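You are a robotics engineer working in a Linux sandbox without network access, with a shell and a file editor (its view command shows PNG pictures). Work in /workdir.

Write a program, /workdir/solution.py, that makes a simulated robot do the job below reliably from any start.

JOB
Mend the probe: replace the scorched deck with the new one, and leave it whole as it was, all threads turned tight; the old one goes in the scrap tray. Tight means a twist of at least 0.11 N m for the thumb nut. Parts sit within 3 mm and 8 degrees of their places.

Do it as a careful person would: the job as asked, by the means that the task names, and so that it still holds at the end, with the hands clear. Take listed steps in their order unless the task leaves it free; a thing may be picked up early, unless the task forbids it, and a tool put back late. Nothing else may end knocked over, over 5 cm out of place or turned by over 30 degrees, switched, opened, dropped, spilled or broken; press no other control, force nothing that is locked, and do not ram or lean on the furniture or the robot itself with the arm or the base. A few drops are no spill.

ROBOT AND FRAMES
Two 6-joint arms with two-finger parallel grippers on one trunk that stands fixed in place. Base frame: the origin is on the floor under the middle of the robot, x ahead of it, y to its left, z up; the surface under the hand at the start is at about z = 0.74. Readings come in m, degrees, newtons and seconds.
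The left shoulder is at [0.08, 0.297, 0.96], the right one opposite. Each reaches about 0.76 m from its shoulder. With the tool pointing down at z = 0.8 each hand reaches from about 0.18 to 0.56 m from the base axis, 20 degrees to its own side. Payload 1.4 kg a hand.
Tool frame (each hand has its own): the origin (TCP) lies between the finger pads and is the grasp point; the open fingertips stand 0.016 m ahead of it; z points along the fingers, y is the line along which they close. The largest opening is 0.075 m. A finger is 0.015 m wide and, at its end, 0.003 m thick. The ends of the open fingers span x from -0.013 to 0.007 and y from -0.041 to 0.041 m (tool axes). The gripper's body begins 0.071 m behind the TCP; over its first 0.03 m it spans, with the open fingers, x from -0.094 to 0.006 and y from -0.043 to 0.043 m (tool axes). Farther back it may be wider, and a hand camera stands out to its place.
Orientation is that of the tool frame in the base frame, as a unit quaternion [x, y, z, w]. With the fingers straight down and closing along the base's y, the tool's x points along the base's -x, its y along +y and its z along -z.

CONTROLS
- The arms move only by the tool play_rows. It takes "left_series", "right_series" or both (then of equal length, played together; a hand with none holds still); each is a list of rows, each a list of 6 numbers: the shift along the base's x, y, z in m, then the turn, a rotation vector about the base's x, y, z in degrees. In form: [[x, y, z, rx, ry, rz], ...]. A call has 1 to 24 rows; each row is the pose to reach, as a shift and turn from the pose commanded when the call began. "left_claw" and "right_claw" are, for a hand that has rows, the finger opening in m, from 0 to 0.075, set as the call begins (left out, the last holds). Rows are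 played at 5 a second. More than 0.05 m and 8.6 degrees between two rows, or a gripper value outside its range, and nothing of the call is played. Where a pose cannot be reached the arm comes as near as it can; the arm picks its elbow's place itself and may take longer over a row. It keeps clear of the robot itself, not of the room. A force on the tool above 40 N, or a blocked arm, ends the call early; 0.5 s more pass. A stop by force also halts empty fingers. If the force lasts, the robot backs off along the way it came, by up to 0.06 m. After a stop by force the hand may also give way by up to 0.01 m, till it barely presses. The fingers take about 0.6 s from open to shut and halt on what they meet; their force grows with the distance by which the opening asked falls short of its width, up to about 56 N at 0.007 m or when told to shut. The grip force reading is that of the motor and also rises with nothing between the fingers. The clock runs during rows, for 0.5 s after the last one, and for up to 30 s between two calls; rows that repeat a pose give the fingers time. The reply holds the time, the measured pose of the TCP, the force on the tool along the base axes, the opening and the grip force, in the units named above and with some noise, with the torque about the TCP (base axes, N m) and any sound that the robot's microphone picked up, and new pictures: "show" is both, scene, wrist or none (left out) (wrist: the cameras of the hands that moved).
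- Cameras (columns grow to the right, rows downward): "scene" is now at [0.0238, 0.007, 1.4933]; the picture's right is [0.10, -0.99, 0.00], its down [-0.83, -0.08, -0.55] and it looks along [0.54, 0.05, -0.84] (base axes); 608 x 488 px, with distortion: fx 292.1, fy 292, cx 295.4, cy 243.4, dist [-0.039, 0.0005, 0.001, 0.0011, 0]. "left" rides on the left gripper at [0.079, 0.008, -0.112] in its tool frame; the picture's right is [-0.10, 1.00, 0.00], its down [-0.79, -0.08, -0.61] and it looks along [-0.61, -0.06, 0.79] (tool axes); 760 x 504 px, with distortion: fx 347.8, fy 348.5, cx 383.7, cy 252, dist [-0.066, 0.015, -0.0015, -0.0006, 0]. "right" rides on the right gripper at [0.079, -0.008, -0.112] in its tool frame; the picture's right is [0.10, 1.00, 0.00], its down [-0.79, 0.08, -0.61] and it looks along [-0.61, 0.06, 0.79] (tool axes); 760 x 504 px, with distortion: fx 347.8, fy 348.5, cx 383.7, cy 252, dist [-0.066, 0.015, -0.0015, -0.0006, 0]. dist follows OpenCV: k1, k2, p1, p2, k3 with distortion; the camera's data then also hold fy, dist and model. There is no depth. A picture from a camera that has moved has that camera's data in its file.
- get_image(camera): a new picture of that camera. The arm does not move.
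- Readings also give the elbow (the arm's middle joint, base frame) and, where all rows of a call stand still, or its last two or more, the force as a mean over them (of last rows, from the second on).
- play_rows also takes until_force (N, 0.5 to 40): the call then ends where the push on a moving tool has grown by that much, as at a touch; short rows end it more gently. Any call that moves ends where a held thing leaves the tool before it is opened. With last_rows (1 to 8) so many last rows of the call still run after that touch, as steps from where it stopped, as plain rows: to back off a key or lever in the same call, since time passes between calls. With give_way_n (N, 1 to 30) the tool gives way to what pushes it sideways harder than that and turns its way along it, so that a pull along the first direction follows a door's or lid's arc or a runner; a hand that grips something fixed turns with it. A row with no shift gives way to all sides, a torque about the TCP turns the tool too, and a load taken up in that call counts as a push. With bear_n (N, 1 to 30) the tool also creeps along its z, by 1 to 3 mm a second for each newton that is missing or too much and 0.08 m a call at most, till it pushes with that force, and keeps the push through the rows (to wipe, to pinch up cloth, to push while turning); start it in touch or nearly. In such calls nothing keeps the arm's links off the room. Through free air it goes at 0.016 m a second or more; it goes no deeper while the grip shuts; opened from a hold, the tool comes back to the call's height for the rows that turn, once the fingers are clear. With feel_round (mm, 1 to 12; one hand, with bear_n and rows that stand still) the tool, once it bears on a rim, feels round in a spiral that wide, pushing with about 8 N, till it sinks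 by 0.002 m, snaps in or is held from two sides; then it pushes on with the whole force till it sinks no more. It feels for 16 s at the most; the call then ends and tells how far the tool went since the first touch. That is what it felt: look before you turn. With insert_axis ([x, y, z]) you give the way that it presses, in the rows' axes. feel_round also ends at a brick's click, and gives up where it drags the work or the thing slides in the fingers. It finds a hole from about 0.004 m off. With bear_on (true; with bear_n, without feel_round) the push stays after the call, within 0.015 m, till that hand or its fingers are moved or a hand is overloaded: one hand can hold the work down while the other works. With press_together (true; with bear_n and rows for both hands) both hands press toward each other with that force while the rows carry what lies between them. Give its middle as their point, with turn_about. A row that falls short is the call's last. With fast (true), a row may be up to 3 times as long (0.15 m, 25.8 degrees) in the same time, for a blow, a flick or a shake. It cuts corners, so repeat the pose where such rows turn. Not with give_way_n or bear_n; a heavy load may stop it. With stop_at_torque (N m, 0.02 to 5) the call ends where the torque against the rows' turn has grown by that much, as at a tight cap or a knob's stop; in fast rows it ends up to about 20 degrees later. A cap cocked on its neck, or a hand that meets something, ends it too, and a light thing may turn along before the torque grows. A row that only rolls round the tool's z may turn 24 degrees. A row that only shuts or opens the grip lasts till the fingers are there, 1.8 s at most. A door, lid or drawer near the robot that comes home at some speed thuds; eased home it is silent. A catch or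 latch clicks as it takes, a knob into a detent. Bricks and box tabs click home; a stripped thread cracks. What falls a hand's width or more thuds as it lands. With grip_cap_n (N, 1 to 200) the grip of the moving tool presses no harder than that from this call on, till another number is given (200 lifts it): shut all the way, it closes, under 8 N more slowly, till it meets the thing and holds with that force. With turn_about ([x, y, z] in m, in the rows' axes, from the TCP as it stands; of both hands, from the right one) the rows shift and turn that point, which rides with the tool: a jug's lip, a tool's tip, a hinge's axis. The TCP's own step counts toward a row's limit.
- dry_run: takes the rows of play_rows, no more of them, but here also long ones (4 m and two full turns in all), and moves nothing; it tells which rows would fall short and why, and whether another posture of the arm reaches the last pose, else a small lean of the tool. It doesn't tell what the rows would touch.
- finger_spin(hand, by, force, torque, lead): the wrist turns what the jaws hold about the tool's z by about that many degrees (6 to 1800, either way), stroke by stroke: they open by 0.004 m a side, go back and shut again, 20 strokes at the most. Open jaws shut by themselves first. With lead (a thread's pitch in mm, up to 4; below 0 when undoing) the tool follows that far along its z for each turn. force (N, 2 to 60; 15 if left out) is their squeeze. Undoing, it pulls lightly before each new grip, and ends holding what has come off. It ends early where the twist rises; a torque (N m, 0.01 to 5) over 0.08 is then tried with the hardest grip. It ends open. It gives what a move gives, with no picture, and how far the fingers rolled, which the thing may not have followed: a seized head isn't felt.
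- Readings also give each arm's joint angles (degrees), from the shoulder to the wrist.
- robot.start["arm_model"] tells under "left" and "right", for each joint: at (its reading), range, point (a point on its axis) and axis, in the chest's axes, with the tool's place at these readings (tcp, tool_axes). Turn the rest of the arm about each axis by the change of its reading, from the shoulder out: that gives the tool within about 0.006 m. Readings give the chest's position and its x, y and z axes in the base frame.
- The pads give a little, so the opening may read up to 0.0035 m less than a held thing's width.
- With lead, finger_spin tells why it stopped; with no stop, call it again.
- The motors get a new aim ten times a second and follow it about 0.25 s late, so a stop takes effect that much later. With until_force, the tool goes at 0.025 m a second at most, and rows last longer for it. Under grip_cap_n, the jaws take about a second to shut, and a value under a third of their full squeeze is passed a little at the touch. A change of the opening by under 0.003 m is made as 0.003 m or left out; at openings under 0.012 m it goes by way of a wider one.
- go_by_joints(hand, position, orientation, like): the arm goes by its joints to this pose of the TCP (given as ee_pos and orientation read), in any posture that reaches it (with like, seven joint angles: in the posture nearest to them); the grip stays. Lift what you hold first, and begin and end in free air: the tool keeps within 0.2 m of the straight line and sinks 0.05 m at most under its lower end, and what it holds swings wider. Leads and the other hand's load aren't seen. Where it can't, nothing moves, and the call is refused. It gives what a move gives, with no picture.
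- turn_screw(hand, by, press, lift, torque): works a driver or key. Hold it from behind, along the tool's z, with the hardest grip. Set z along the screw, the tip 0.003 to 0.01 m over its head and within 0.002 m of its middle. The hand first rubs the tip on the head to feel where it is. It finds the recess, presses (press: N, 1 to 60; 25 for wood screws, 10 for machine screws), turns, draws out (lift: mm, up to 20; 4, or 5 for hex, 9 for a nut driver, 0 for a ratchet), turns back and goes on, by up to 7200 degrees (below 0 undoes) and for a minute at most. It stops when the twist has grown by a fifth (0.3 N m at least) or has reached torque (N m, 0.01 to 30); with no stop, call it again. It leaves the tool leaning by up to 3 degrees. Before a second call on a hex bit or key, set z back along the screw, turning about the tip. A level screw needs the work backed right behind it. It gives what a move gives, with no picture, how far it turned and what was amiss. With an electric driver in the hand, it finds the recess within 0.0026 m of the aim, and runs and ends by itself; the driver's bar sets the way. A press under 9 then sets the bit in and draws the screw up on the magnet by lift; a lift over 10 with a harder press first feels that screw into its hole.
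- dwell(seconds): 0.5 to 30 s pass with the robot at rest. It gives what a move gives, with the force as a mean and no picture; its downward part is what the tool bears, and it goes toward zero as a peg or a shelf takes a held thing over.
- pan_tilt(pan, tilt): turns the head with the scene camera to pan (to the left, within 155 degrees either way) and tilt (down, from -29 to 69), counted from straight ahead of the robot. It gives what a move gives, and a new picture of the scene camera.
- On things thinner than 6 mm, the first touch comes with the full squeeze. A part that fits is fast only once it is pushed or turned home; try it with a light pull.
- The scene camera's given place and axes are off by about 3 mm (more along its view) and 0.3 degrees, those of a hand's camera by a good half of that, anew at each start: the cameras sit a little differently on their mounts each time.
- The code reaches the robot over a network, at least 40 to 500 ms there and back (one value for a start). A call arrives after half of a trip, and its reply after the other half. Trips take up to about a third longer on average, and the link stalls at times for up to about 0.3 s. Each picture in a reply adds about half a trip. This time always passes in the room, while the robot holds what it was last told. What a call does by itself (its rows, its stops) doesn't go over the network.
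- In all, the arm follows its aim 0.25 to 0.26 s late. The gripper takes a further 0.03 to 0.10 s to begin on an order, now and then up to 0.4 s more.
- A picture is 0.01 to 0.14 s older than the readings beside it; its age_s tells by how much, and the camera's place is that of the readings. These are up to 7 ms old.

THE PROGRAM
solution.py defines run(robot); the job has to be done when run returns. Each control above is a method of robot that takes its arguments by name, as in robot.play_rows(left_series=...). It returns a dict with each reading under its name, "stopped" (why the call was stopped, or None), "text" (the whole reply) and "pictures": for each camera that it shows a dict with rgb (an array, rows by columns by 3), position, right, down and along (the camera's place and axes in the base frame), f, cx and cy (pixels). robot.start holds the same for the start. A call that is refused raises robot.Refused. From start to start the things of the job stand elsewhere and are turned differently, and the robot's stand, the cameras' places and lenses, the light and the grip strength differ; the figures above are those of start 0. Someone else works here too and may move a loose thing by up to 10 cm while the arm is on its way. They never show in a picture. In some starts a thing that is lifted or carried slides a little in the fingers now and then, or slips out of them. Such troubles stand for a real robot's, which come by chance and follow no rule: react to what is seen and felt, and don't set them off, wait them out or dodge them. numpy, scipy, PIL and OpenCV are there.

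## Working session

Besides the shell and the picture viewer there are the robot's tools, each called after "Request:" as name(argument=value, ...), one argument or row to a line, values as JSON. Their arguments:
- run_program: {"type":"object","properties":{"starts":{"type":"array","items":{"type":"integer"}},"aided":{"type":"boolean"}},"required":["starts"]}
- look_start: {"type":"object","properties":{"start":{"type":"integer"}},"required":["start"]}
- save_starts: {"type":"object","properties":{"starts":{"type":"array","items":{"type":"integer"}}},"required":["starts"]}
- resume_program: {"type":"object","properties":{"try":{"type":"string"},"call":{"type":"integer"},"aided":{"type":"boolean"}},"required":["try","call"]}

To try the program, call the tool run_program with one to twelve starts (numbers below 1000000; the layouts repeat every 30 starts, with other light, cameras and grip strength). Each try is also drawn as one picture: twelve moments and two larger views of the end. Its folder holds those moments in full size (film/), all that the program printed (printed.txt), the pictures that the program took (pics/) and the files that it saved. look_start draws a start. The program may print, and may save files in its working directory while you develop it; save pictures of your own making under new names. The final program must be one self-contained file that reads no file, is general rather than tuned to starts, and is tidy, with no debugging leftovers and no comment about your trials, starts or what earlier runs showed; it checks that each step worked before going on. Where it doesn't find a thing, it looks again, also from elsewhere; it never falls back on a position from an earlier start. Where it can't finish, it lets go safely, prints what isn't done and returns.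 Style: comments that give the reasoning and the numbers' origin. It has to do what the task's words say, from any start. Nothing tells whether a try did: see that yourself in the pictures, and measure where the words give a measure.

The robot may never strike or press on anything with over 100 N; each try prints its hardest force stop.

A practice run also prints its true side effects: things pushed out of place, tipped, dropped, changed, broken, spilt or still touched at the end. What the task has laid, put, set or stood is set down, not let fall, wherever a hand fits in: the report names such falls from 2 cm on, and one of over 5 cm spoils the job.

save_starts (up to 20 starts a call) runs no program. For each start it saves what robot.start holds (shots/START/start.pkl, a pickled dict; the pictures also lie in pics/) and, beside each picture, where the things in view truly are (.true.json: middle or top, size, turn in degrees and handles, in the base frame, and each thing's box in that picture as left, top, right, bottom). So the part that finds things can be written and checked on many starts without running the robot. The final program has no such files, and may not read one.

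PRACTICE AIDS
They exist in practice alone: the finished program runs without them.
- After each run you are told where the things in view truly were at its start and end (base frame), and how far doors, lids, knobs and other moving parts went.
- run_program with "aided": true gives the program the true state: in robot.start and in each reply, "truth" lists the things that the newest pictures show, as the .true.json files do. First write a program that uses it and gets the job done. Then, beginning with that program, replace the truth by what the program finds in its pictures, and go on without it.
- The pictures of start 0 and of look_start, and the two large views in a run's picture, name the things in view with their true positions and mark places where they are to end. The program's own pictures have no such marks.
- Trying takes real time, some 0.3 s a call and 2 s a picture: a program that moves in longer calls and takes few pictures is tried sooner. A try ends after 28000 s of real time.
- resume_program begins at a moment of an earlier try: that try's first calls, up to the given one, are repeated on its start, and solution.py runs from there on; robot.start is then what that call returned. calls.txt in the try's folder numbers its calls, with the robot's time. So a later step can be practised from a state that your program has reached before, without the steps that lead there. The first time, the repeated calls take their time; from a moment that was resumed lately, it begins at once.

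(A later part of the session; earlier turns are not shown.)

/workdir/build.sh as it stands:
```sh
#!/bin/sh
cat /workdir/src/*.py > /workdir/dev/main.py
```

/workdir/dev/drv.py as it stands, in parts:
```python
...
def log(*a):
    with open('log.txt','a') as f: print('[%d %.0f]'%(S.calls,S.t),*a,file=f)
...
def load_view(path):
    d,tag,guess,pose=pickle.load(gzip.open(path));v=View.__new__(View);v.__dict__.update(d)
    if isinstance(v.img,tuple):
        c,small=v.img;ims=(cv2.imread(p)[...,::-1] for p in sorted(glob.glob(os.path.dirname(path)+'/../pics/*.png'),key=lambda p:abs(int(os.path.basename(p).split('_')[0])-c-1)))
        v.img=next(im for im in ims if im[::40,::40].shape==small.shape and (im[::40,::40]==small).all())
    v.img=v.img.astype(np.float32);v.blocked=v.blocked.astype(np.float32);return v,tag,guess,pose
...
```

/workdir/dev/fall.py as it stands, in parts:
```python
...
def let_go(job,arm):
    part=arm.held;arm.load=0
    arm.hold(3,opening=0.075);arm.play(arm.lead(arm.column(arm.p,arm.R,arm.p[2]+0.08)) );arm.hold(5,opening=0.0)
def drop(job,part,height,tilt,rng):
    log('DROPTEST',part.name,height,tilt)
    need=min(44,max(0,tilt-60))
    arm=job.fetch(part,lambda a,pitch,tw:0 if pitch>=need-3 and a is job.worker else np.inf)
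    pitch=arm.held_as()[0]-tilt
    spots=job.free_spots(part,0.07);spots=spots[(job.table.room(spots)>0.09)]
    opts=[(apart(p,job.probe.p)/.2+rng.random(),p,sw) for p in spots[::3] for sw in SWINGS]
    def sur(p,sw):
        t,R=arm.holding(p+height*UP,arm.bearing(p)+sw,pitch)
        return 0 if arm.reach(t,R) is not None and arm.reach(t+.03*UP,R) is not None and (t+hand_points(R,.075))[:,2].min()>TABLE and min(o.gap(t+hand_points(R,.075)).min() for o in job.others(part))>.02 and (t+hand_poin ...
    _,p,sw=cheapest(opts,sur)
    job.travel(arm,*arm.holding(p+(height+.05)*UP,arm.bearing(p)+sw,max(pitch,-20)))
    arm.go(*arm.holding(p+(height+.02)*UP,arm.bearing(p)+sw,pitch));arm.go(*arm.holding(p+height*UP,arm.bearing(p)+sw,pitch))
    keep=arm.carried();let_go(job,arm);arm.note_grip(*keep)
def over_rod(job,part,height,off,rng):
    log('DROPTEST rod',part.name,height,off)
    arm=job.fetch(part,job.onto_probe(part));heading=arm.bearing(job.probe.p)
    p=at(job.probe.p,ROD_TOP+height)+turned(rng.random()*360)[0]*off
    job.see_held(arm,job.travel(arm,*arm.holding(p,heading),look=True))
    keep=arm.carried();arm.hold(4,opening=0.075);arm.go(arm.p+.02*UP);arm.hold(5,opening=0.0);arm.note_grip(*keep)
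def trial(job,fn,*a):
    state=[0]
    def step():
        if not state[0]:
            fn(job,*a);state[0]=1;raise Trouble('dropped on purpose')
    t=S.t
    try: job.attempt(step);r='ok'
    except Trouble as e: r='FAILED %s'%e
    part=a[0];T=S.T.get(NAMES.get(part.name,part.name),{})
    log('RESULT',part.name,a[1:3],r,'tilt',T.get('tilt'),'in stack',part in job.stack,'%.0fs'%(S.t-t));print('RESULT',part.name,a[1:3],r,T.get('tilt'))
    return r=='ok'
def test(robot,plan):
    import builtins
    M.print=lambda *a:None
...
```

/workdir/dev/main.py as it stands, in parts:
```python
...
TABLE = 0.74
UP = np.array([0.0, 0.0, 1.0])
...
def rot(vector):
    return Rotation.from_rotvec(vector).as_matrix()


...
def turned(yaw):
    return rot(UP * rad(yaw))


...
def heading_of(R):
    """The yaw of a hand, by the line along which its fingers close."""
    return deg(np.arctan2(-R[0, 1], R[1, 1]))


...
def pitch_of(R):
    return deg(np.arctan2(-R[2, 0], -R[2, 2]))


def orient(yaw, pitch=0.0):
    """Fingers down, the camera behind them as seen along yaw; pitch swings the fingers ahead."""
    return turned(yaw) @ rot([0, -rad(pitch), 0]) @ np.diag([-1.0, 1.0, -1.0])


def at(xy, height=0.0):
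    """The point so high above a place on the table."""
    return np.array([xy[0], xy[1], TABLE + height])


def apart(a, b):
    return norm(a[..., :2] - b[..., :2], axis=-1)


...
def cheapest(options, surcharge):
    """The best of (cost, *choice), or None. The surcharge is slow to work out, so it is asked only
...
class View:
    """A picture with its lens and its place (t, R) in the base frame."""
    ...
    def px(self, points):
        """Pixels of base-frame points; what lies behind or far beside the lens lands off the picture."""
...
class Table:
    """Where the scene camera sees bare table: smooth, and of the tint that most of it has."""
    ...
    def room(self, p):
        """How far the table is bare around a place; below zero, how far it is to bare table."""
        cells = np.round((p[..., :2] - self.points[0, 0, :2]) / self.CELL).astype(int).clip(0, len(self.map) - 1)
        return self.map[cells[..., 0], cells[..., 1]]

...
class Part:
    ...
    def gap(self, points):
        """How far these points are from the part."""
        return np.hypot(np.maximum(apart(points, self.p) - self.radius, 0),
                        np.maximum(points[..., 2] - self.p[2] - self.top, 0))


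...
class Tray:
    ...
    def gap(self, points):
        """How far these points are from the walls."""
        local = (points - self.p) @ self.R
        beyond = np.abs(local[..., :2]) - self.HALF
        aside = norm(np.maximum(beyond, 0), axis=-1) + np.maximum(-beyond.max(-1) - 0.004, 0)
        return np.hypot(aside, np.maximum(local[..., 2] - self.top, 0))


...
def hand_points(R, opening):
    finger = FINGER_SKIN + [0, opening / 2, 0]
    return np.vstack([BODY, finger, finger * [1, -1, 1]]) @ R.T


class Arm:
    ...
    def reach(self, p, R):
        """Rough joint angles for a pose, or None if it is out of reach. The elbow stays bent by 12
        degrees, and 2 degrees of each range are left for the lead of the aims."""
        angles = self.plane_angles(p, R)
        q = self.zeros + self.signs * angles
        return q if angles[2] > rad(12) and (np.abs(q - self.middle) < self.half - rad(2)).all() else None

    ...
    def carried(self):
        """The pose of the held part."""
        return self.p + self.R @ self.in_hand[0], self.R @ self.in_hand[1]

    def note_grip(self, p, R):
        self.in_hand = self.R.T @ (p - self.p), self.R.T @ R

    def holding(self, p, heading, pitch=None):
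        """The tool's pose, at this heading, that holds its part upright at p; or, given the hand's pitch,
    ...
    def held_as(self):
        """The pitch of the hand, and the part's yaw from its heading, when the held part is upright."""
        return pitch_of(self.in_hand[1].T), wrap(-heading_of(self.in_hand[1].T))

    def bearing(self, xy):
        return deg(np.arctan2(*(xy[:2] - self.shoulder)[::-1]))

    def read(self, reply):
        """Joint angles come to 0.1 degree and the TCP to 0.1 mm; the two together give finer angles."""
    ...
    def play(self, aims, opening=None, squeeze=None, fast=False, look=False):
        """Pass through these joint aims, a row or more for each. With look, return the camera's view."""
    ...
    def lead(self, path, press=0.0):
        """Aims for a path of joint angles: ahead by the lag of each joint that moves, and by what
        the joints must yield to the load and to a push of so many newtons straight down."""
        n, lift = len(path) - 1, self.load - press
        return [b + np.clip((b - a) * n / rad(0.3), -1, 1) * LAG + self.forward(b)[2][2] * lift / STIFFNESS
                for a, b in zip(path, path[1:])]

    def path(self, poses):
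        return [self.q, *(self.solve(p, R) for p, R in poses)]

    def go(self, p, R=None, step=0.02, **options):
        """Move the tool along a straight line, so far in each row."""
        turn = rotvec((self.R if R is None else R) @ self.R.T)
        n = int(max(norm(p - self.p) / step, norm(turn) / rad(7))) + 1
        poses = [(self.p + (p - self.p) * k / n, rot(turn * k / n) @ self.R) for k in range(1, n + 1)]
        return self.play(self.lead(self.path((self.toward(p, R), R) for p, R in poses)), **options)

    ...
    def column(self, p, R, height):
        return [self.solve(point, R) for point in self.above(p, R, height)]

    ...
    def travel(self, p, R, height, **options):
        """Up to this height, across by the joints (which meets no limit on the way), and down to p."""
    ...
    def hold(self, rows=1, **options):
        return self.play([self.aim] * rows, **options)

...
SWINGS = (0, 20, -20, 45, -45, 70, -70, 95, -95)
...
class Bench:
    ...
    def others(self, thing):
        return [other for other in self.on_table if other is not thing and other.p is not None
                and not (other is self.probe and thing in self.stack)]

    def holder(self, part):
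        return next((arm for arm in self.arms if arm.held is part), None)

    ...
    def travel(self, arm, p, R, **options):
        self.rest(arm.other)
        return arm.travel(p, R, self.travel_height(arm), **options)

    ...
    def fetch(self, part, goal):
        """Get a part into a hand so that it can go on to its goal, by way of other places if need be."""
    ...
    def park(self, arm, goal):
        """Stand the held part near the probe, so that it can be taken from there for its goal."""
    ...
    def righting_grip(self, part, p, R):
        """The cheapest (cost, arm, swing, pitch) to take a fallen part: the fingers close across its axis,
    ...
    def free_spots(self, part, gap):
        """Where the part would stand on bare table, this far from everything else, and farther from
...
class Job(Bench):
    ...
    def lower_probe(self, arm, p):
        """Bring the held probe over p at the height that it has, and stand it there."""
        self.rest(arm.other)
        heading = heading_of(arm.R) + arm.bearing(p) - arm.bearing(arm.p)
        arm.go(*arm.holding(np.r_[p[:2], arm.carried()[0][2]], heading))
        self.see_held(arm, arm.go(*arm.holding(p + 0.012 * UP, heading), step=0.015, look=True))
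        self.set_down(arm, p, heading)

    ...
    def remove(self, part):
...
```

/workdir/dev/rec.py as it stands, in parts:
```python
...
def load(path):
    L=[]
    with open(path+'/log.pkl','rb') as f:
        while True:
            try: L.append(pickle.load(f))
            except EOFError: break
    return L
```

```bash
cd /workdir && cp solution.py /workdir/dev/release_032.py && cat dev/sm.py dev/t13.py dev/slips.py && grep -E "DROPTEST|RIGHT|LAY|RESULT|TROUBLE|STEP" runs/031_start22/log.txt | head -40; grep -E "DROPTEST|RIGHT|LAY|RESULT|TROUBLE|STEP" runs/031_start23/log.txt | head -40
```

```text
import sys,re,glob,collections,numpy as np
for d in sorted(sum([glob.glob('/workdir/runs/%s*'%a) for a in sys.argv[1:]],[])):
    print('==',d[14:]);low=collections.defaultdict(list);tw=[]
    for l in open(d+'/log.txt'):
        m=re.search(r'#(\d+) (.*?) \[.*? d \[(.*?)\] tilt ([\d.]+).*good ([\d.]+) share ([\d.]+)',l)
        if m:
            dd=np.array(m.group(3).split(),float);tag=m.group(2);g=float(m.group(5))
            if g<.6: low[tag].append('%s:%.2f'%(m.group(1),g))
            if tag.startswith('held') and (np.abs(dd).max()>2.5 or float(m.group(4))>3.5) or tag.startswith('locate') and np.abs(dd).max()>12: print('  ',l[:150].rstrip())
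        if re.search('TROUBLE|!!|SURPR|REFUSED|Traceback|Error',l): print('  ',l[:170].rstrip())
        if ' twist ' in l: tw.append(l.split()[4])
    print('   low',dict(low));print('   twist',len(tw),tw[-6:])
import sys;sys.path.insert(0,'/workdir/dev')
from drv import *
ims=[]
for a in sys.argv[1:]:
    run,n=a.split(':');v,tag,guess,pose=load_view('/workdir/runs/%s/v/%03d.pkl'%(run,int(n)))
    im=v.img.copy();im[v.blocked>0]*=[1,.7,.7];c=v.px(guess).round().astype(int)
    im=cv2.warpAffine(im,np.array([[3.,0,210-3*c[0]],[0,3.,210-3*c[1]]]),(420,420),flags=cv2.INTER_CUBIC).clip(0,255).astype(np.uint8)
    cv2.putText(im,a+' '+tag,(3,20),0,.5,(255,255,0),1);ims.append(im)
while len(ims)%3: ims.append(0*ims[0])
cv2.imwrite('/workdir/pics/m.png',np.vstack([np.hstack(ims[i:i+3]) for i in range(0,len(ims),3)])[...,::-1])
import sys,glob,pickle,re,numpy as np
np.set_printoptions(precision=3,suppress=True,linewidth=200)
for d in sorted(glob.glob('/workdir/runs/0*')):
    try: f=open(d+'/calls.pkl','rb');L=open(d+'/log.txt').read().split('\n')
    except: continue
    C=[]
    while True:
        try: C.append(pickle.load(f))
        except EOFError: break
    for i,(n,name,kw,r) in enumerate(C):
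        if r.get('stopped') and 'left the tool' in r['stopped']:
            side='left' if 'left hand' in r['stopped'] else 'right'
            j=i
            while j>0 and C[j][2].get(side+'_claw')!=0.0: j-=1
            sh=[l for l in L if l.startswith('[%d '%C[j][0]) and 'shut' in l]
            st=[l for l in L if 'STEP' in l and int(l[1:].split()[0])<n]
            p0,p1=np.array(C[j][3][side+'_ee_pos']),np.array(r[side+'_ee_pos'])
            print(d[14:],n,st[-1].split('STEP')[1].split('wall')[0] if st else '', '| dt %.1f'%(r['time_s']-C[j][3]['time_s']),'calls',i-j,'from',p0,'d',p1-p0,r['stopped'][:18],'of',len(kw.get(side+'_series',[])))
[0 0] STEP 0 find the probe, the new deck and the tray
[5 9] STEP 1 choose a place to work
[5 9] STEP 2 bring the probe near
[18 32] STEP 3 measure the arm's errors
[22 47] STEP 4 look over the table
[25 55] STEP 5 lay the new deck ready
[25 55] DROPTEST new deck 0.04 108
[41 91] TROUBLE dropped on purpose
[45 99] RIGHT new deck left 20 -32 [327.82 438.02 746.02] [-0.04  0.03 -1.  ] cost 10.1
[50 110] LAY new deck left 20 56.0 147.92372239573675 [350. 455. 740.] cost 0.7
[55 122] RIGHT new deck left 20.166342999717983 -32 [349.45 457.77 757.89] [ 0.66  0.75 -0.01] cost 1.2
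[62 135] TROUBLE the new deck is not where it was
[65 142] RIGHT new deck left 19.530485060344517 0 [351.01 456.48 756.6 ] [0.67 0.74 0.  ] cost 4.3
[77 161] LAY new deck left 0 -0.23586976281573868 89.76413023718426 [320. 455. 740.] cost 0.4
[82 170] RIGHT new deck left 0.13017879905413565 -32 [316.82 453.21 757.96] [ 0.86  0.51 -0.01] cost 0.9
[88 182] LAY new deck left 20 49.0 58.54179289919376 [350. 455. 740.] cost 0.3
[93 192] RESULT new deck (0.04, 108) ok tilt 0 in stack False 137s
[93 192] DROPTEST new deck 0.003 85
[0 0] STEP 0 find the probe, the new deck and the tray
[6 8] STEP 1 choose a place to work
[6 8] STEP 2 bring the probe near
[17 27] STEP 3 measure the arm's errors
[21 40] STEP 4 look over the table
[24 48] STEP 5 lay the new deck ready
[36 73] DROPTEST probe 0.01 42
[42 82] TROUBLE [0.3  0.37 1.03] is out of the left arm's reach
[48 90] DROPTEST probe 0.01 42
[53 97] TROUBLE [0.29 0.42 1.  ] is out of the left arm's reach
[59 105] DROPTEST probe 0.01 42
[64 112] TROUBLE [0.3  0.37 1.03] is out of the left arm's reach
[70 119] DROPTEST probe 0.01 42
[75 127] TROUBLE [0.29 0.42 1.  ] is out of the left arm's reach
[81 134] DROPTEST probe 0.01 42
[86 142] TROUBLE [0.31 0.38 1.  ] is out of the left arm's reach
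[92 149] DROPTEST probe 0.01 42
[97 156] TROUBLE [0.3  0.37 1.03] is out of the left arm's reach
[97 156] RESULT probe (0.01, 42) FAILED [0.3  0.37 1.03] is out of the left arm's reach tilt 0 in stack False 83s
```

View /workdir/runs/032_start25/film.png

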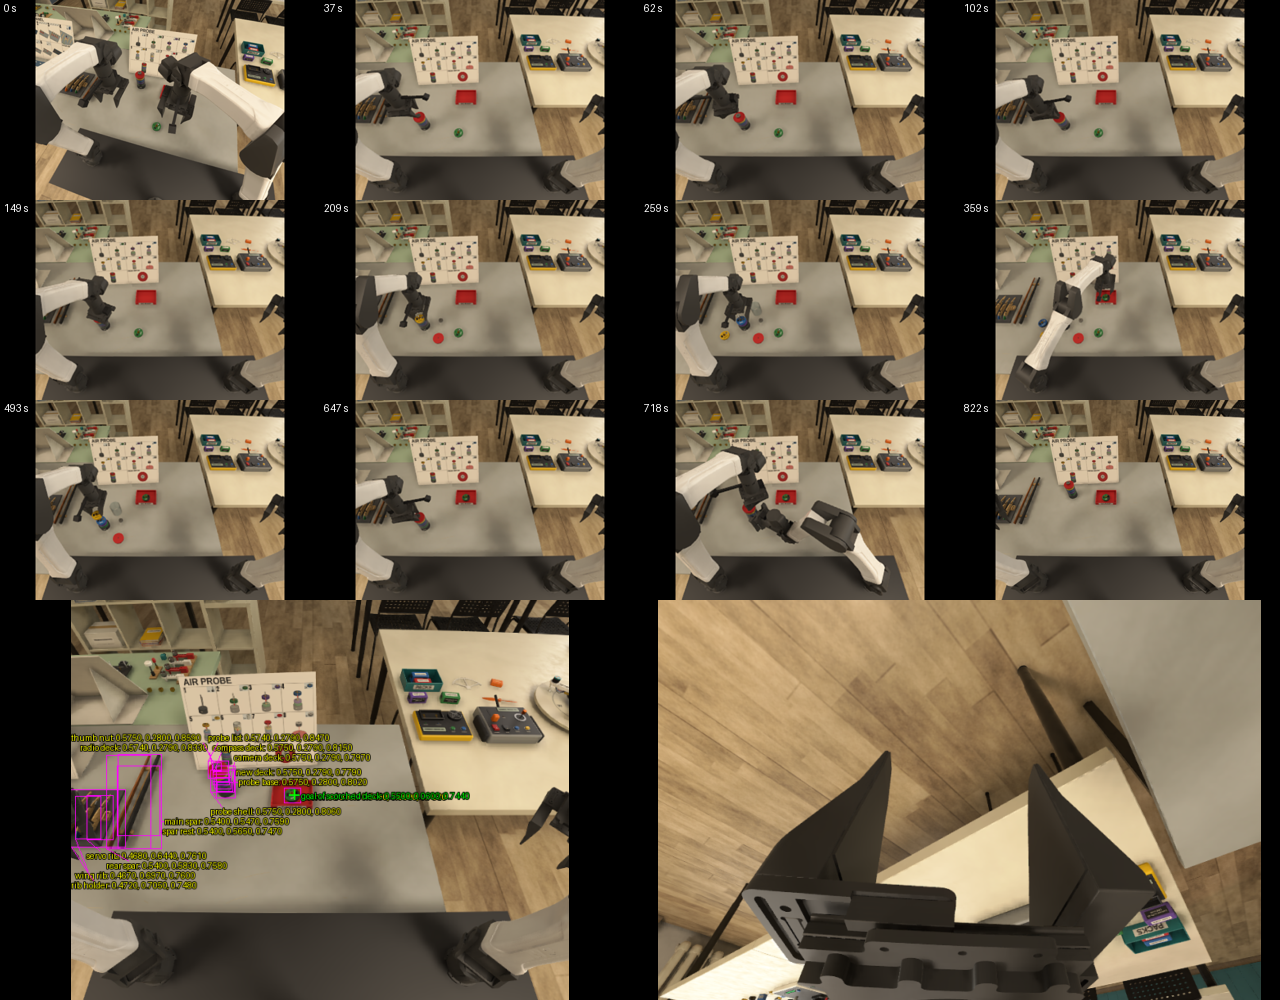

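```bash
cd /workdir && python3 - <<'E'
import re
s=open('dev/fall.py').read()
a=s.index('def drop(');b=s.index('def over_rod')
s=s[:a]+'''def drop(job,part,height,tilt,rng):
    log('DROPTEST',part.name,height,tilt)
    need=min(44,max(0,tilt-45))
    if part in job.stack: job.remove(part)
    arm=job.fetch(part,lambda a,pitch,tw:0 if pitch>=need-3 and a is job.worker else np.inf)
    pitch=arm.held_as()[0]-tilt
    spots=job.free_spots(part,0.05);spots=spots[(job.table.room(spots)>0.06)]
    here=at(part.p)
    opts=[(apart(p,job.probe.p)/.2+rng.random(),p,sw) for p in spots[::3] for sw in SWINGS]
    def sur(p,sw):
        t,R=arm.holding(p+height*UP,arm.bearing(p)+sw,pitch);H=t+hand_points(R,.075)
        return 0 if arm.reach(t,R) is not None and arm.reach(t+.02*UP,R) is not None and H[:,2].min()>TABLE and min(o.gap(H).min() for o in job.others(part))>.015 and H[:,0].min()>.18 else np.inf
    best=cheapest(opts,sur)
    if best is None: raise Skip('no spot')
    _,p,sw=best;h=arm.bearing(p)+sw
    if part is job.probe:
        arm.go(arm.p+.03*UP);arm.go(*arm.holding(p+.03*UP,h))
    else: job.travel(arm,*arm.holding(p+(height+.04)*UP,h))
    arm.go(*arm.holding(p+(height+.02)*UP,h,pitch));arm.go(*arm.holding(p+height*UP,h,pitch))
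    keep=arm.carried();let_go(job,arm);arm.note_grip(*keep)
class Skip(Exception): pass
'''+s[b:]
s=s.replace("""    except Trouble as e: r='FAILED %s'%e
""","""    except Trouble as e: r='FAILED %s'%e
    except Skip as e:
        log('SKIP',e);print('SKIP',a[0].name,a[1:3]);arm=job.holder(a[0])
        job.lower_probe(arm,at(a[0].p)) if a[0] is job.probe else job.park(arm,anyhow)
        return True
""")
s=s.replace("""    arm.hold(3,opening=0.075);arm.play(arm.lead(arm.column(arm.p,arm.R,arm.p[2]+0.08)) );arm.hold(5,opening=0.0)""",
"""    arm.hold(5,opening=0.075)
    arm.go(arm.p-0.03*arm.R[:,2]+0.02*UP)
    R=orient(heading_of(arm.R),max(pitch_of(turned(-heading_of(arm.R))@arm.R),-10));arm.go(arm.p+0.04*UP,R);arm.hold(5,opening=0.0)""")
open('dev/fall.py','w').write(s)
E
./build.sh; cat > solution.py <<'E'
import sys; sys.path.insert(0,'/workdir/dev'); import fall
def run(robot): fall.test(robot,{
 24:{6:[('drop','new',.02,85),('drop','new',.09,108),('drop','probe',.01,35)]},
 25:{7:[('drop','nut',.02,80),('drop','nut',.1,50)],9:[('drop','shell',.01,45),('drop','lid',.02,86),('rod','shell',.02,.001),('rod','nut',.02,.001),('rod','lid',.03,.004)]}})
E
```

```text
(no output)
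```

Request:
run_program(
  starts=[24,25],
  aided=true,
)

```text
start 24: the program ran to its end; ended at 310 s after 155 calls; force stops 0; side effects: none; picture: runs/033_start24/film.png
truly, at the start (base frame, m): probe base middle [0.553, 0.206, 0.802], turned -108.0 degrees; new deck middle [0.381, 0.178, 0.749], turned 1.0 degrees; camera deck middle [0.553, 0.206, 0.797], turned -108.0 degrees; compass deck middle [0.553, 0.206, 0.815], turned -108.0 degrees; radio deck middle [0.553, 0.206, 0.833], turned -108.0 degrees; probe shell middle [0.553, 0.206, 0.806], turned -108.0 degrees; probe lid middle [0.553, 0.206, 0.847], turned -108.0 degrees; thumb nut middle [0.553, 0.206, 0.859], turned -108.0 degrees; scorched deck middle [0.553, 0.206, 0.779], turned -108.0 degrees; scrap tray top [0.347, 0.053, 0.744], turned -108.0 degrees; scrap tray middle [0.347, 0.053, 0.752], turned -108.0 degrees; main spar middle [0.54, 0.497, 0.759], turned 0.0 degrees; rear spar middle [0.54, 0.533, 0.758], turned 0.0 degrees; spar rest middle [0.54, 0.515, 0.747], turned 0.0 degrees; servo rib middle [0.468, 0.594, 0.761], turned -90.0 degrees
truly, at the end (base frame, m): probe base middle [0.273, 0.204, 0.802], turned -58.0 degrees; new deck middle [0.52, 0.348, 0.749], turned 94.0 degrees; camera deck middle [0.273, 0.204, 0.797], turned -58.0 degrees; compass deck middle [0.273, 0.204, 0.815], turned -58.0 degrees; radio deck middle [0.273, 0.204, 0.833], turned -58.0 degrees; probe shell middle [0.273, 0.204, 0.806], turned -58.0 degrees; probe lid middle [0.273, 0.204, 0.847], turned -58.0 degrees; thumb nut middle [0.273, 0.204, 0.859], turned -58.0 degrees; scorched deck middle [0.273, 0.204, 0.779], turned -58.0 degrees; scrap tray top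 [0.347, 0.053, 0.744], turned -108.0 degrees; scrap tray middle [0.347, 0.053, 0.752], turned -108.0 degrees; main spar middle [0.54, 0.497, 0.759], turned 0.0 degrees
RESULT new deck (0.02, 85) ok 0
RESULT new deck (0.09, 108) ok 0
RESULT probe (0.01, 35) ok 0

start 25: the program ran to its end; ended at 289 s after 113 calls; force stops 0; side effects: none; picture: runs/033_start25/film.png
truly, at the start (base frame, m): probe base middle [0.569, 0.271, 0.802], turned -76.0 degrees; new deck middle [0.313, 0.093, 0.749], turned -15.0 degrees; camera deck middle [0.569, 0.271, 0.797], turned -76.0 degrees; compass deck middle [0.569, 0.271, 0.815], turned -76.0 degrees; radio deck middle [0.569, 0.271, 0.833], turned -76.0 degrees; probe shell middle [0.569, 0.271, 0.806], turned -76.0 degrees; probe lid middle [0.569, 0.271, 0.847], turned -76.0 degrees; thumb nut middle [0.569, 0.271, 0.859], turned -76.0 degrees; scorched deck middle [0.569, 0.271, 0.779], turned -76.0 degrees; scrap tray top [0.55, 0.06, 0.744], turned -90.0 degrees; scrap tray middle [0.55, 0.06, 0.752], turned -90.0 degrees; main spar middle [0.54, 0.547, 0.759], turned 0.0 degrees; rear spar middle [0.54, 0.583, 0.758], turned 0.0 degrees
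truly, at the end (base frame, m): probe base middle [0.356, 0.29, 0.802], turned -72.0 degrees; new deck middle [0.313, 0.093, 0.749], turned -15.0 degrees; camera deck middle [0.355, 0.29, 0.797], turned -72.0 degrees; compass deck middle [0.355, 0.29, 0.815], turned -72.0 degrees; radio deck middle [0.355, 0.29, 0.833], turned -72.0 degrees; probe shell middle [0.355, 0.29, 0.806], turned -72.0 degrees; probe lid middle [0.356, 0.29, 0.847], turned -71.0 degrees; thumb nut middle [0.221, 0.344, 0.752], turned -44.0 degrees; scorched deck middle [0.356, 0.29, 0.779], turned -72.0 degrees; scrap tray top [0.55, 0.06, 0.744], turned -90.0 degrees; main spar middle [0.54, 0.547, 0.759], turned 0.0 degrees; rear spar middle [0.54, 0.583, 0.758], turned 0.0 degrees; spar rest middle [0.54, 0.565, 0.747], turned 0.0 degrees; servo rib middle [0.468, 0.644, 0.761], turned -90.0 degrees; scrap tray middle [0.55, 0.06, 0.752], turned -90.0 degrees; wing rib middle [0.467, 0.697, 0.76], turned -90.0 degrees
RESULT nut (0.02, 80) ok 180
RESULT nut (0.1, 50) FAILED the nut has fallen over and can't be stood up 90
```

```bash
cd /workdir && for s in 24 25; do sed -n '/DROPTEST/,$p' runs/033_start$s/log.txt | grep -vE "slide|RISE|#.* (lid|nut) \[" | cut -c1-200 | grep -E "DROPTEST|RIGHT|LAY|RESULT|TROUBLE|fallen|merits|!!|shut|SKIP"; echo; done
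```

```text
[24 51] DROPTEST new deck 0.02 85
[29 62]    shut new deck [ 0.97 -1.34  0.12] 0.0489
[37 79] TROUBLE dropped on purpose
[41 86]     #20 fallen new deck [478.8 329.7 756.8] d [-5.9 60.7 16.8] tilt 179.9 yaw -4 good 0.93 share 0.84 | true err [-0.  2. 17.] yaw 27 tilt 180
[41 86]    merits 0.28 0.93
[41 86] RIGHT new deck left 70 -32 [478.79 329.76 744.76] [-0.  0. -1.] cost 10.7
[42 92]     #22 fallen new deck [476.4 329.  758.8] d [-2.4 -0.7  2. ] tilt 177.9 yaw -4 good 0.96 share 1.00 | true err [-3.  1. 19.] yaw 27 tilt 180
[42 92]    merits 0.30 0.96
[43 93]     #24 fallen new deck [476.5 329.4 759.1] d [0.1 0.4 0.3] tilt 177.8 yaw -4 good 0.97 share 1.00 | true err [-3.  1. 19.] yaw 27 tilt 180
[43 93]    merits 0.30 0.97
[45 96]     #26 fallen new deck [476.6 329.4 759.2] d [ 0.1 -0.   0.1] tilt 178.1 yaw -4 good 0.99 share 1.00 | true err [-2.  1. 19.] yaw 27 tilt 180
[45 96]    merits 0.31 0.99
[46 98]    shut new deck [-0.47 -1.19  0.29] 0.0489
[46 98] LAY new deck left 70 56.0 147.25669750866308 [500. 320. 740.] cost 1.3
[51 109]     #30 fallen new deck [500.  314.9 766. ] d [-2.   0.1  0.1] tilt 90.1 yaw -17 good 0.96 share 0.76 | true err [-3. -4. 30.] yaw 0 tilt 90
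[51 109]    merits -0.38 0.96
[51 109] RIGHT new deck left 70.522180993537 0 [501.41 319.68 758.96] [ 0.29  0.96 -0.  ] cost 4.9
[53 113]     #32 fallen new deck [499.7 314.8 764.2] d [-0.3 -0.1 -1.8] tilt 90.3 yaw -17 good 0.85 share 1.00 | true err [-3. -4. 28.] yaw 0 tilt 90
[53 113]    merits 0.15 0.85
[54 114]     #34 fallen new deck [499.6 315.  764.7] d [-0.1  0.1  0.5] tilt 90.2 yaw -17 good 0.97 share 1.00 | true err [-3. -4. 29.] yaw 0 tilt 90
[54 114]    merits 0.17 0.97
[56 117]     #36 fallen new deck [499.6 315.1 764.8] d [-0.   0.1  0.1] tilt 90.1 yaw -17 good 0.98 share 1.00 | true err [-3. -4. 29.] yaw 0 tilt 90
[56 117]    merits 0.17 0.98
[57 119]    shut new deck [ 0.45  0.69 -0.79] 0.0489
[57 119] LAY new deck left -95 0.33640372604371294 90.33640372604371 [500. 320. 740.] cost 1.2
[63 132]     #40 fallen new deck [505.7 325.8 765. ] d [6.5 0.2 1.5] tilt 90.2 yaw 178 good 0.86 share 1.00 | true err [-1. 11. 26.] yaw 0 tilt 90
[63 132]    merits 0.11 0.86
[63 132] RIGHT new deck left 85.29233880548156 49 [505.57 320.76 758.02] [-0.04 -1.   -0.  ] cost 1.9
[66 142]     #42 fallen new deck [505.  327.9 765.6] d [-0.7  2.1  0.6] tilt 89.8 yaw 178 good 0.95 share 1.00 | true err [-2. 13. 27.] yaw 0 tilt 90
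[66 142]    merits 0.30 0.95
[67 143]     #44 fallen new deck [504.3 329.9 766. ] d [-0.7  2.   0.4] tilt 90.0 yaw 179 good 0.90 share 1.00 | true err [-3. 15. 27.] yaw 1 tilt 90
[67 143]    merits 0.28 0.90
[73 151]     #46 fallen new deck [505.1 329.2 766.2] d [ 0.8 -0.6  0.2] tilt 89.9 yaw 178 good 0.97 share 1.00 | true err [-2. 14. 27.] yaw 0 tilt 90
[73 151]    merits -0.24 0.97
[76 155]     #48 fallen new deck [505.1 329.2 765.9] d [-0.1 -0.  -0.3] tilt 89.8 yaw 178 good 0.97 share 1.00 | true err [-2. 14. 27.] yaw 0 tilt 90
[76 155]    merits -0.17 0.97
[77 157]    shut new deck [ 0.35 -0.2  -0.53] 0.0489
[77 157] LAY new deck left -95 -32.0 -40.96257265118944 [515. 350. 740.] cost 0.6
[83 171] RESULT new deck (0.02, 85) ok tilt 0 in stack False 120s
[83 171] DROPTEST new deck 0.09 108
[92 190]    shut new deck [-0.04 -1.35  0.09] 0.0486
[101 212] TROUBLE dropped on purpose
[104 218]     #61 fallen new deck [483.2 243.4 757.5] d [ -2.3 -36.7  17.5] tilt 178.9 yaw -93 good 0.98 share 1.00 | true err [-1.  2. 18.] yaw 133 tilt 180
[104 218]    merits 0.33 0.98
[104 218] RIGHT new deck left 70 -32 [483.14 243.46 745.51] [-0.    0.02 -1.  ] cost 10.8
[105 224]     #63 fallen new deck [482.4 241.4 758.7] d [-0.7 -1.9  1.1] tilt 178.9 yaw -93 good 0.98 share 1.00 | true err [-2.  0. 19.] yaw 133 tilt 180
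[105 224]    merits 0.31 0.98
[106 225]     #65 fallen new deck [482.5 241.3 758.9] d [ 0.1 -0.1  0.3] tilt 178.2 yaw -93 good 0.98 share 1.00 | true err [-1.  0. 19.] yaw 133 tilt 180
[106 225]    merits 0.31 0.98
[110 230]     #67 fallen new deck [482.6 241.7 759.2] d [0.  0.4 0.3] tilt 178.3 yaw -93 good 0.99 share 1.00 | true err [-1.  1. 19.] yaw 133 tilt 180
[110 230]    merits 0.31 0.99
[111 232]    shut new deck [-1.2  -0.04 -2.51] 0.0489
[111 232] LAY new deck left 70 56.0 147.5686651440279 [500. 320. 740.] cost 1.6
[116 244]     #71 fallen new deck [472.3 323.1 766.1] d [-28.4   8.    0.2] tilt 90.2 yaw -108 good 0.94 share 0.76 | true err [-4. -5. 36.] yaw 89 tilt 90
[116 244]    merits 0.09 0.94
[116 244] RIGHT new deck left 69.1654530518714 -32 [473.72 327.84 759.06] [ 0.29  0.96 -0.  ] cost 1.7
[118 249]     #73 fallen new deck [470.7 319.9 765.6] d [-1.6 -3.1 -0.5] tilt 91.0 yaw -107 good 0.97 share 1.00 | true err [-5. -8. 36.] yaw 90 tilt 90
[118 249]    merits 0.30 0.97
[119 251]     #75 fallen new deck [471.1 320.4 765.8] d [0.5 0.5 0.2] tilt 90.4 yaw -107 good 0.97 share 1.00 | true err [-5. -8. 36.] yaw 90 tilt 90
[119 251]    merits 0.21 0.97
[124 257]     #77 fallen new deck [471.1 321.3 766.4] d [-0.1  0.9  0.6] tilt 89.8 yaw 74 good 0.97 share 1.00 | true err [-5. -7. 36.] yaw -89 tilt 90
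[124 257]    merits 0.28 0.97
[126 260]     #79 fallen new deck [471.1 322.9 766.3] d [ 0.   1.6 -0.2] tilt 89.7 yaw 74 good 0.96 share 1.00 | true err [-5. -5. 36.] yaw -89 tilt 90
[126 260]    merits 0.22 0.96
[132 268]     #81 fallen new deck [470.9 320.6 766.2] d [-0.2 -2.3 -0.1] tilt 90.8 yaw -107 good 0.96 share 1.00 | true err [-5. -7. 36.] yaw 90 tilt 90
[132 268]    merits 0.28 0.96
[133 270]    shut new deck [ 0.22 -1.52 -1.45] 0.0489
[133 270] LAY new deck left 45 49.0 58.571270216728486 [515. 350. 740.] cost 0.5
[138 281] RESULT new deck (0.09, 108) ok tilt 0 in stack False 110s
[138 281] DROPTEST probe 0.01 35
[144 291]    shut probe [ 0.16 -0.05  0.94] 0.0226
[152 304] TROUBLE dropped on purpose
[155 310] RESULT probe (0.01, 35) ok tilt 0 in stack False 29s

[66 186] DROPTEST nut 0.02 80
[76 206]    shut nut [ 1.86 -1.41 -0.32] 0.0228
[85 229] TROUBLE dropped on purpose
[89 237]    merits 0.69 0.51
[89 237] RESULT nut (0.02, 80) ok tilt 180 in stack False 51s
[89 237] DROPTEST nut 0.1 50
[97 253]    shut nut [-0.08 -0.81  0.55] 0.0231
[102 263]    !! ['heard: thud'] None
[105 271] TROUBLE dropped on purpose
[108 276]    merits 0.18 0.48
[108 276]    merits 0.44 0.48
[109 281]    merits 0.09 0.57
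[109 281] TROUBLE the nut has fallen over and can't be stood up
[110 284] TROUBLE the nut has fallen over and can't be stood up
[111 285] TROUBLE the nut has fallen over and can't be stood up
[112 287] TROUBLE the nut has fallen over and can't be stood up
[113 289] TROUBLE the nut has fallen over and can't be stood up
[113 289] RESULT nut (0.1, 50) FAILED the nut has fallen over and can't be stood up tilt 90 in stack False 52s
```

```bash
cd /workdir && sed -n '/DROPTEST nut 0.1/,$p' runs/033_start25/log.txt | cut -c1-200 | tail -22; python3 - <<'E'
import sys,pickle;sys.path.insert(0,'/workdir/dev')
from drv import *
M.log=lambda *a:None;M.note=lambda *a:None
class Fake:
    def __init__(s,st): s.start=st
st=pickle.load(open('/workdir/shots/25/start.pkl','rb'));J=Job(Fake(st));J.table=Table(View(st['pictures']['scene']))
J.probe.p=at([.356,.29]);J.new.p=at([.313,.093]);J.tray.p=at([.55,.06])
n=J.nut;n.fallen=True
for xy in ([.221,.344],[.25,.344],[.27,.344],[.25,.2],[.22,.2],[.28,.3],[.42,.29],[.35,.36],[.35,.22],[.5,.3],[.6,.3]):
    out=[]
    for yaw in range(0,180,22):
        R=turned(yaw)@rot([0,np.pi/2,0]);p=at(xy,.0117)-.007*R[:,2]
        g=J.righting_grip(n,p,R);g2=J.righting_grip(n,p+.014*R[:,2],R@np.diag([1,-1,-1]))
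        out.append('%s/%s'%tuple('--' if k is None else '%.0f'%k[0] for k in (g,g2)))
    print(xy,'room %.3f'%J.table.room(at(xy)),out)
E
```

```text
[90 240]     #57 locate nut [432.2 184.6 739.6] d [-0.7 -0.4  0.1] tilt 0.2 yaw 171 good 0.60 share 1.00 | true err [-8. -1. -0.] yaw -83 tilt 180
[91 242]     #58 locate nut [431.4 184.1 740.1] d [-0.8 -0.5  0.5] tilt 0.4 yaw -0 good 0.57 share 1.00 | true err [-9. -2.  0.] yaw 106 tilt 180
[96 250]     #59 locate nut [431.  184.3 740.3] d [-0.3  0.2  0.3] tilt 0.4 yaw 171 good 0.58 share 1.00 | true err [-9. -2.  0.] yaw -83 tilt 180
[97 253]    shut nut [-0.08 -0.81  0.55] 0.0231
[97 253]     #60 held nut [431.8 185.  740.6] d [ 0.4  0.7 -0.1] tilt 0.2 yaw 171 good 0.66 share 0.65 | true err [-8. -2.  1.] yaw -83 tilt 180
[102 263]    !! ['heard: thud'] None
[105 271] TROUBLE dropped on purpose
[108 276]     #61 locate nut [219.8 364.9 739.3] d [-37.  -27.   -0.7] tilt 0.1 yaw -0 good 0.33 share 1.00 | true err [-1. 21. -1.] yaw 44 tilt 90
[108 276]     #62 fallen nut [214.8 341.1 751.4] d [-42.  -50.8  11.4] tilt 90.3 yaw -52 good 0.63 share 1.00 | true err [-6. -3. 11.] yaw -8 tilt 90
[108 276]    merits 0.18 0.48
[108 276]     #63 locate nut [213.6 344.8 738.8] d [-43.3 -47.1  -1.2] tilt 0.1 yaw -0 good 0.59 share 1.00 | true err [-7.  1. -1.] yaw 44 tilt 90
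[108 276]     #64 fallen nut [213.2 351.  751.8] d [-43.6 -40.8  11.8] tilt 90.7 yaw -66 good 0.61 share 1.00 | true err [-8.  7. 12.] yaw -22 tilt 90
[108 276]    merits 0.44 0.48
[109 281]     #65 locate nut [216.1 397.3 740.4] d [-40.7   5.5   0.4] tilt 0.0 yaw 0 good 0.23 share 1.00 | true err [-5. 53.  0.] yaw 44 tilt 90
[109 281]     #66 fallen nut [226.3 335.6 751.7] d [-30.5 -56.2  11.7] tilt 90.1 yaw 9 good 0.71 share 1.00 | true err [ 5. -8. 12.] yaw 53 tilt 90
[109 281]    merits 0.09 0.57
[109 281] TROUBLE the nut has fallen over and can't be stood up
[110 284] TROUBLE the nut has fallen over and can't be stood up
[111 285] TROUBLE the nut has fallen over and can't be stood up
[112 287] TROUBLE the nut has fallen over and can't be stood up
[113 289] TROUBLE the nut has fallen over and can't be stood up
[113 289] RESULT nut (0.1, 50) FAILED the nut has fallen over and can't be stood up tilt 90 in stack False 52s
[0.221, 0.344] room 0.020 ['1/9', '1/9', '1/9', '1/10', '--/--', '10/2', '10/2', '9/1', '9/1']
[0.25, 0.344] room 0.050 ['5/13', '5/13', '1/9', '1/6', '2/2', '7/2', '10/2', '9/1', '13/5']
[0.27, 0.344] room 0.070 ['5/13', '5/13', '4/6', '2/4', '2/2', '4/2', '6/2', '9/1', '13/5']
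[0.25, 0.2] room 0.045 ['1/9', '1/10', '2/10', '2/7', '2/2', '6/5', '--/--', '--/--', '9/1']
[0.22, 0.2] room 0.015 ['1/9', '1/10', '2/10', '2/10', '--/--', '--/--', '--/--', '18/10', '9/1']
[0.28, 0.3] room 0.075 ['1/6', '4/6', '5/6', '5/4', '2/2', '2/2', '6/1', '6/1', '6/1']
[0.42, 0.29] room 0.071 ['4/1', '4/1', '5/1', '5/2', '4/2', '4/2', '1/1', '1/4', '1/4']
[0.35, 0.36] room 0.010 ['4/3', '4/3', '4/1', '5/2', '4/2', '2/2', '2/2', '4/1', '3/4']
[0.35, 0.22] room 0.089 ['1/3', '1/4', '2/4', '2/4', '2/4', '2/5', '1/4', '3/4', '3/1']
[0.5, 0.3] room 0.027 ['4/1', '4/1', '5/1', '5/2', '4/2', '4/5', '4/5', '3/4', '1/4']
[0.6, 0.3] room -0.033 ['7/1', '7/1', '7/1', '8/4', '--/--', '4/8', '4/7', '3/7', '1/7']
```

```bash
cd /workdir && python3 - <<'E'
import sys;sys.path.insert(0,'/workdir/dev')
from drv import *
ims=[]
for n in (62,64,66):
    v,tag,guess,pose=load_view('/workdir/runs/033_start25/v/%03d.pkl'%n)
    c=v.px(at([.221,.344],.012)).round().astype(int)
    im=cv2.warpAffine(v.img,np.array([[5.,0,210-5*c[0]],[0,5.,210-5*c[1]]]),(420,420),flags=cv2.INTER_CUBIC).clip(0,255).astype(np.uint8);ims.append(im)
ims2=[cv2.resize(cv2.imread('/workdir/runs/033_start25/v/%03d.jpg'%n)[...,::-1],(420,420)) for n in (62,64,66)]
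cv2.imwrite('pics/m.png',np.vstack([np.hstack(ims),np.hstack(ims2)])[...,::-1])
E
```

```text
(no output)
```

View /workdir/pics/m.png

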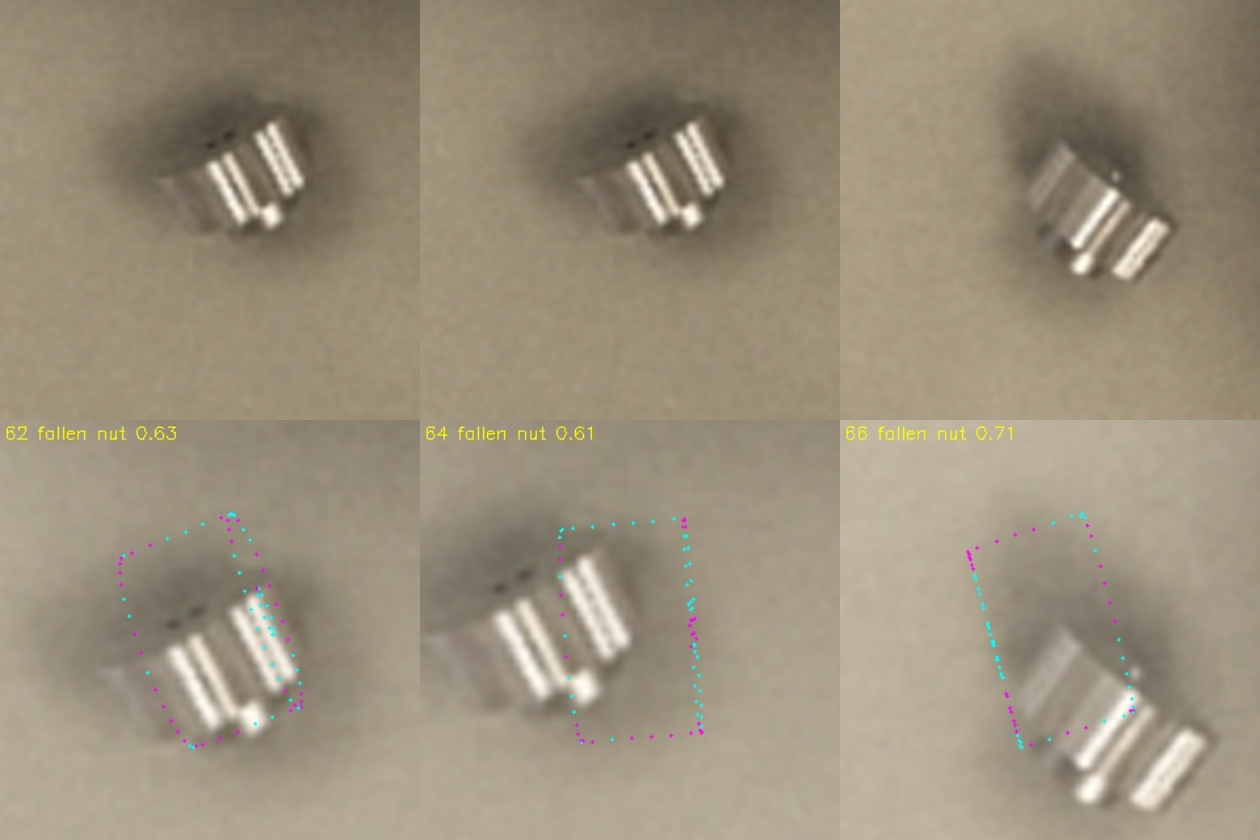

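```bash
cd /workdir && grep -E "#.*nut" runs/033_start25/log.txt | cut -c1-170 | tail -22; python3 - <<'E'
import sys;sys.path.insert(0,'/workdir/dev')
from drv import *
ims=[]
for n in (49,50,52,55,56,57,58,60):
    v,tag,guess,pose=load_view('/workdir/runs/033_start25/v/%03d.pkl'%n)
    c=v.px(pose[0]+.007*UP).round().astype(int);z=4.
    im=cv2.warpAffine(v.img,np.array([[z,0,160-z*c[0]],[0,z,160-z*c[1]]]),(320,320),flags=cv2.INTER_CUBIC).clip(0,255).astype(np.uint8);cv2.putText(im,'%d %s'%(n,tag),(3,20),0,.5,(255,255,0),1);ims.append(im)
cv2.imwrite('pics/m.png',np.vstack([np.hstack(ims[:4]),np.hstack(ims[4:])])[...,::-1])
E
```

```text
[59 174]     #43 held nut [348.7 291.7 857.1] d [1.4 0.2 0.2] tilt 0.5 yaw 0 good 0.90 share 0.65 | true err [-7.  2.  0.] yaw 152 tilt 0
[60 176]     #44 held nut [347.9 290.4 862.7] d [ 0.2 -0.1 -0.2] tilt 0.1 yaw 0 good 0.89 share 0.65 | true err [-7.  0.  1.] yaw 152 tilt 0
[61 178]     #46 held nut [346.3 290.5 871. ] d [ 0.  0. -0.] tilt 0.5 yaw 0 good 0.88 share 0.65 | true err [-8.  1.  1.] yaw 152 tilt 0
[63 182]     #48 held nut [378.7 198.8 759.6] d [-0.3  0.1  0.4] tilt 0.4 yaw -15 good 0.83 share 0.65 | true err [-7. -0.  1.] yaw 152 tilt 0
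[66 186]     #49 locate nut [377.6 198.7 742.2] d [-1.5 -1.4  1.4] tilt 0.3 yaw -0 good 0.84 share 1.00 | true err [-9. -1.  2.] yaw 167 tilt 0
[68 192]     #50 locate nut [377.8 197.8 741. ] d [ 0.1 -0.8 -1.1] tilt 0.5 yaw -0 good 0.91 share 1.00 | true err [-9. -2.  1.] yaw 167 tilt 0
[69 194]     #51 locate nut [378.7 198.  740. ] d [ 0.8  0.1 -1. ] tilt 0.1 yaw -15 good 0.65 share 1.00 | true err [-8. -2.  0.] yaw 152 tilt 0
[72 198]     #52 locate nut [376.8 196.9 741.4] d [-1.8 -1.1  1.4] tilt 1.7 yaw -0 good 0.71 share 1.00 | true err [-10.  -3.   1.] yaw 167 tilt 0
[75 203]     #53 locate nut [378.2 197.1 740.6] d [ 1.4  0.2 -0.7] tilt 1.1 yaw -0 good 0.76 share 1.00 | true err [-9. -3.  1.] yaw 167 tilt 0
[76 206]     #54 held nut [378.4 199.6 740.4] d [ 0.   1.8 -0.3] tilt 0.3 yaw -15 good 0.79 share 0.67 | true err [-8. -1.  0.] yaw 150 tilt 2
[89 237]     #55 locate nut [432.9 185.  739.5] d [ -8.5 -22.1  -0.5] tilt 0.1 yaw 0 good 0.53 share 1.00 | true err [-7. -1. -0.] yaw 106 tilt 180
[89 237]     #56 fallen nut [429.5 184.7 751.3] d [-11.8 -22.4  11.3] tilt 89.9 yaw -116 good 0.64 share 1.00 | true err [-10.  -1.  11.] yaw -10 tilt 180
[90 240]     #57 locate nut [432.2 184.6 739.6] d [-0.7 -0.4  0.1] tilt 0.2 yaw 171 good 0.60 share 1.00 | true err [-8. -1. -0.] yaw -83 tilt 180
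[91 242]     #58 locate nut [431.4 184.1 740.1] d [-0.8 -0.5  0.5] tilt 0.4 yaw -0 good 0.57 share 1.00 | true err [-9. -2.  0.] yaw 106 tilt 180
[96 250]     #59 locate nut [431.  184.3 740.3] d [-0.3  0.2  0.3] tilt 0.4 yaw 171 good 0.58 share 1.00 | true err [-9. -2.  0.] yaw -83 tilt 180
[97 253]     #60 held nut [431.8 185.  740.6] d [ 0.4  0.7 -0.1] tilt 0.2 yaw 171 good 0.66 share 0.65 | true err [-8. -2.  1.] yaw -83 tilt 180
[108 276]     #61 locate nut [219.8 364.9 739.3] d [-37.  -27.   -0.7] tilt 0.1 yaw -0 good 0.33 share 1.00 | true err [-1. 21. -1.] yaw 44 tilt 90
[108 276]     #62 fallen nut [214.8 341.1 751.4] d [-42.  -50.8  11.4] tilt 90.3 yaw -52 good 0.63 share 1.00 | true err [-6. -3. 11.] yaw -8 tilt 90
[108 276]     #63 locate nut [213.6 344.8 738.8] d [-43.3 -47.1  -1.2] tilt 0.1 yaw -0 good 0.59 share 1.00 | true err [-7.  1. -1.] yaw 44 tilt 90
[108 276]     #64 fallen nut [213.2 351.  751.8] d [-43.6 -40.8  11.8] tilt 90.7 yaw -66 good 0.61 share 1.00 | true err [-8.  7. 12.] yaw -22 tilt 90
[109 281]     #65 locate nut [216.1 397.3 740.4] d [-40.7   5.5   0.4] tilt 0.0 yaw 0 good 0.23 share 1.00 | true err [-5. 53.  0.] yaw 44 tilt 90
[109 281]     #66 fallen nut [226.3 335.6 751.7] d [-30.5 -56.2  11.7] tilt 90.1 yaw 9 good 0.71 share 1.00 | true err [ 5. -8. 12.] yaw 53 tilt 90
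```

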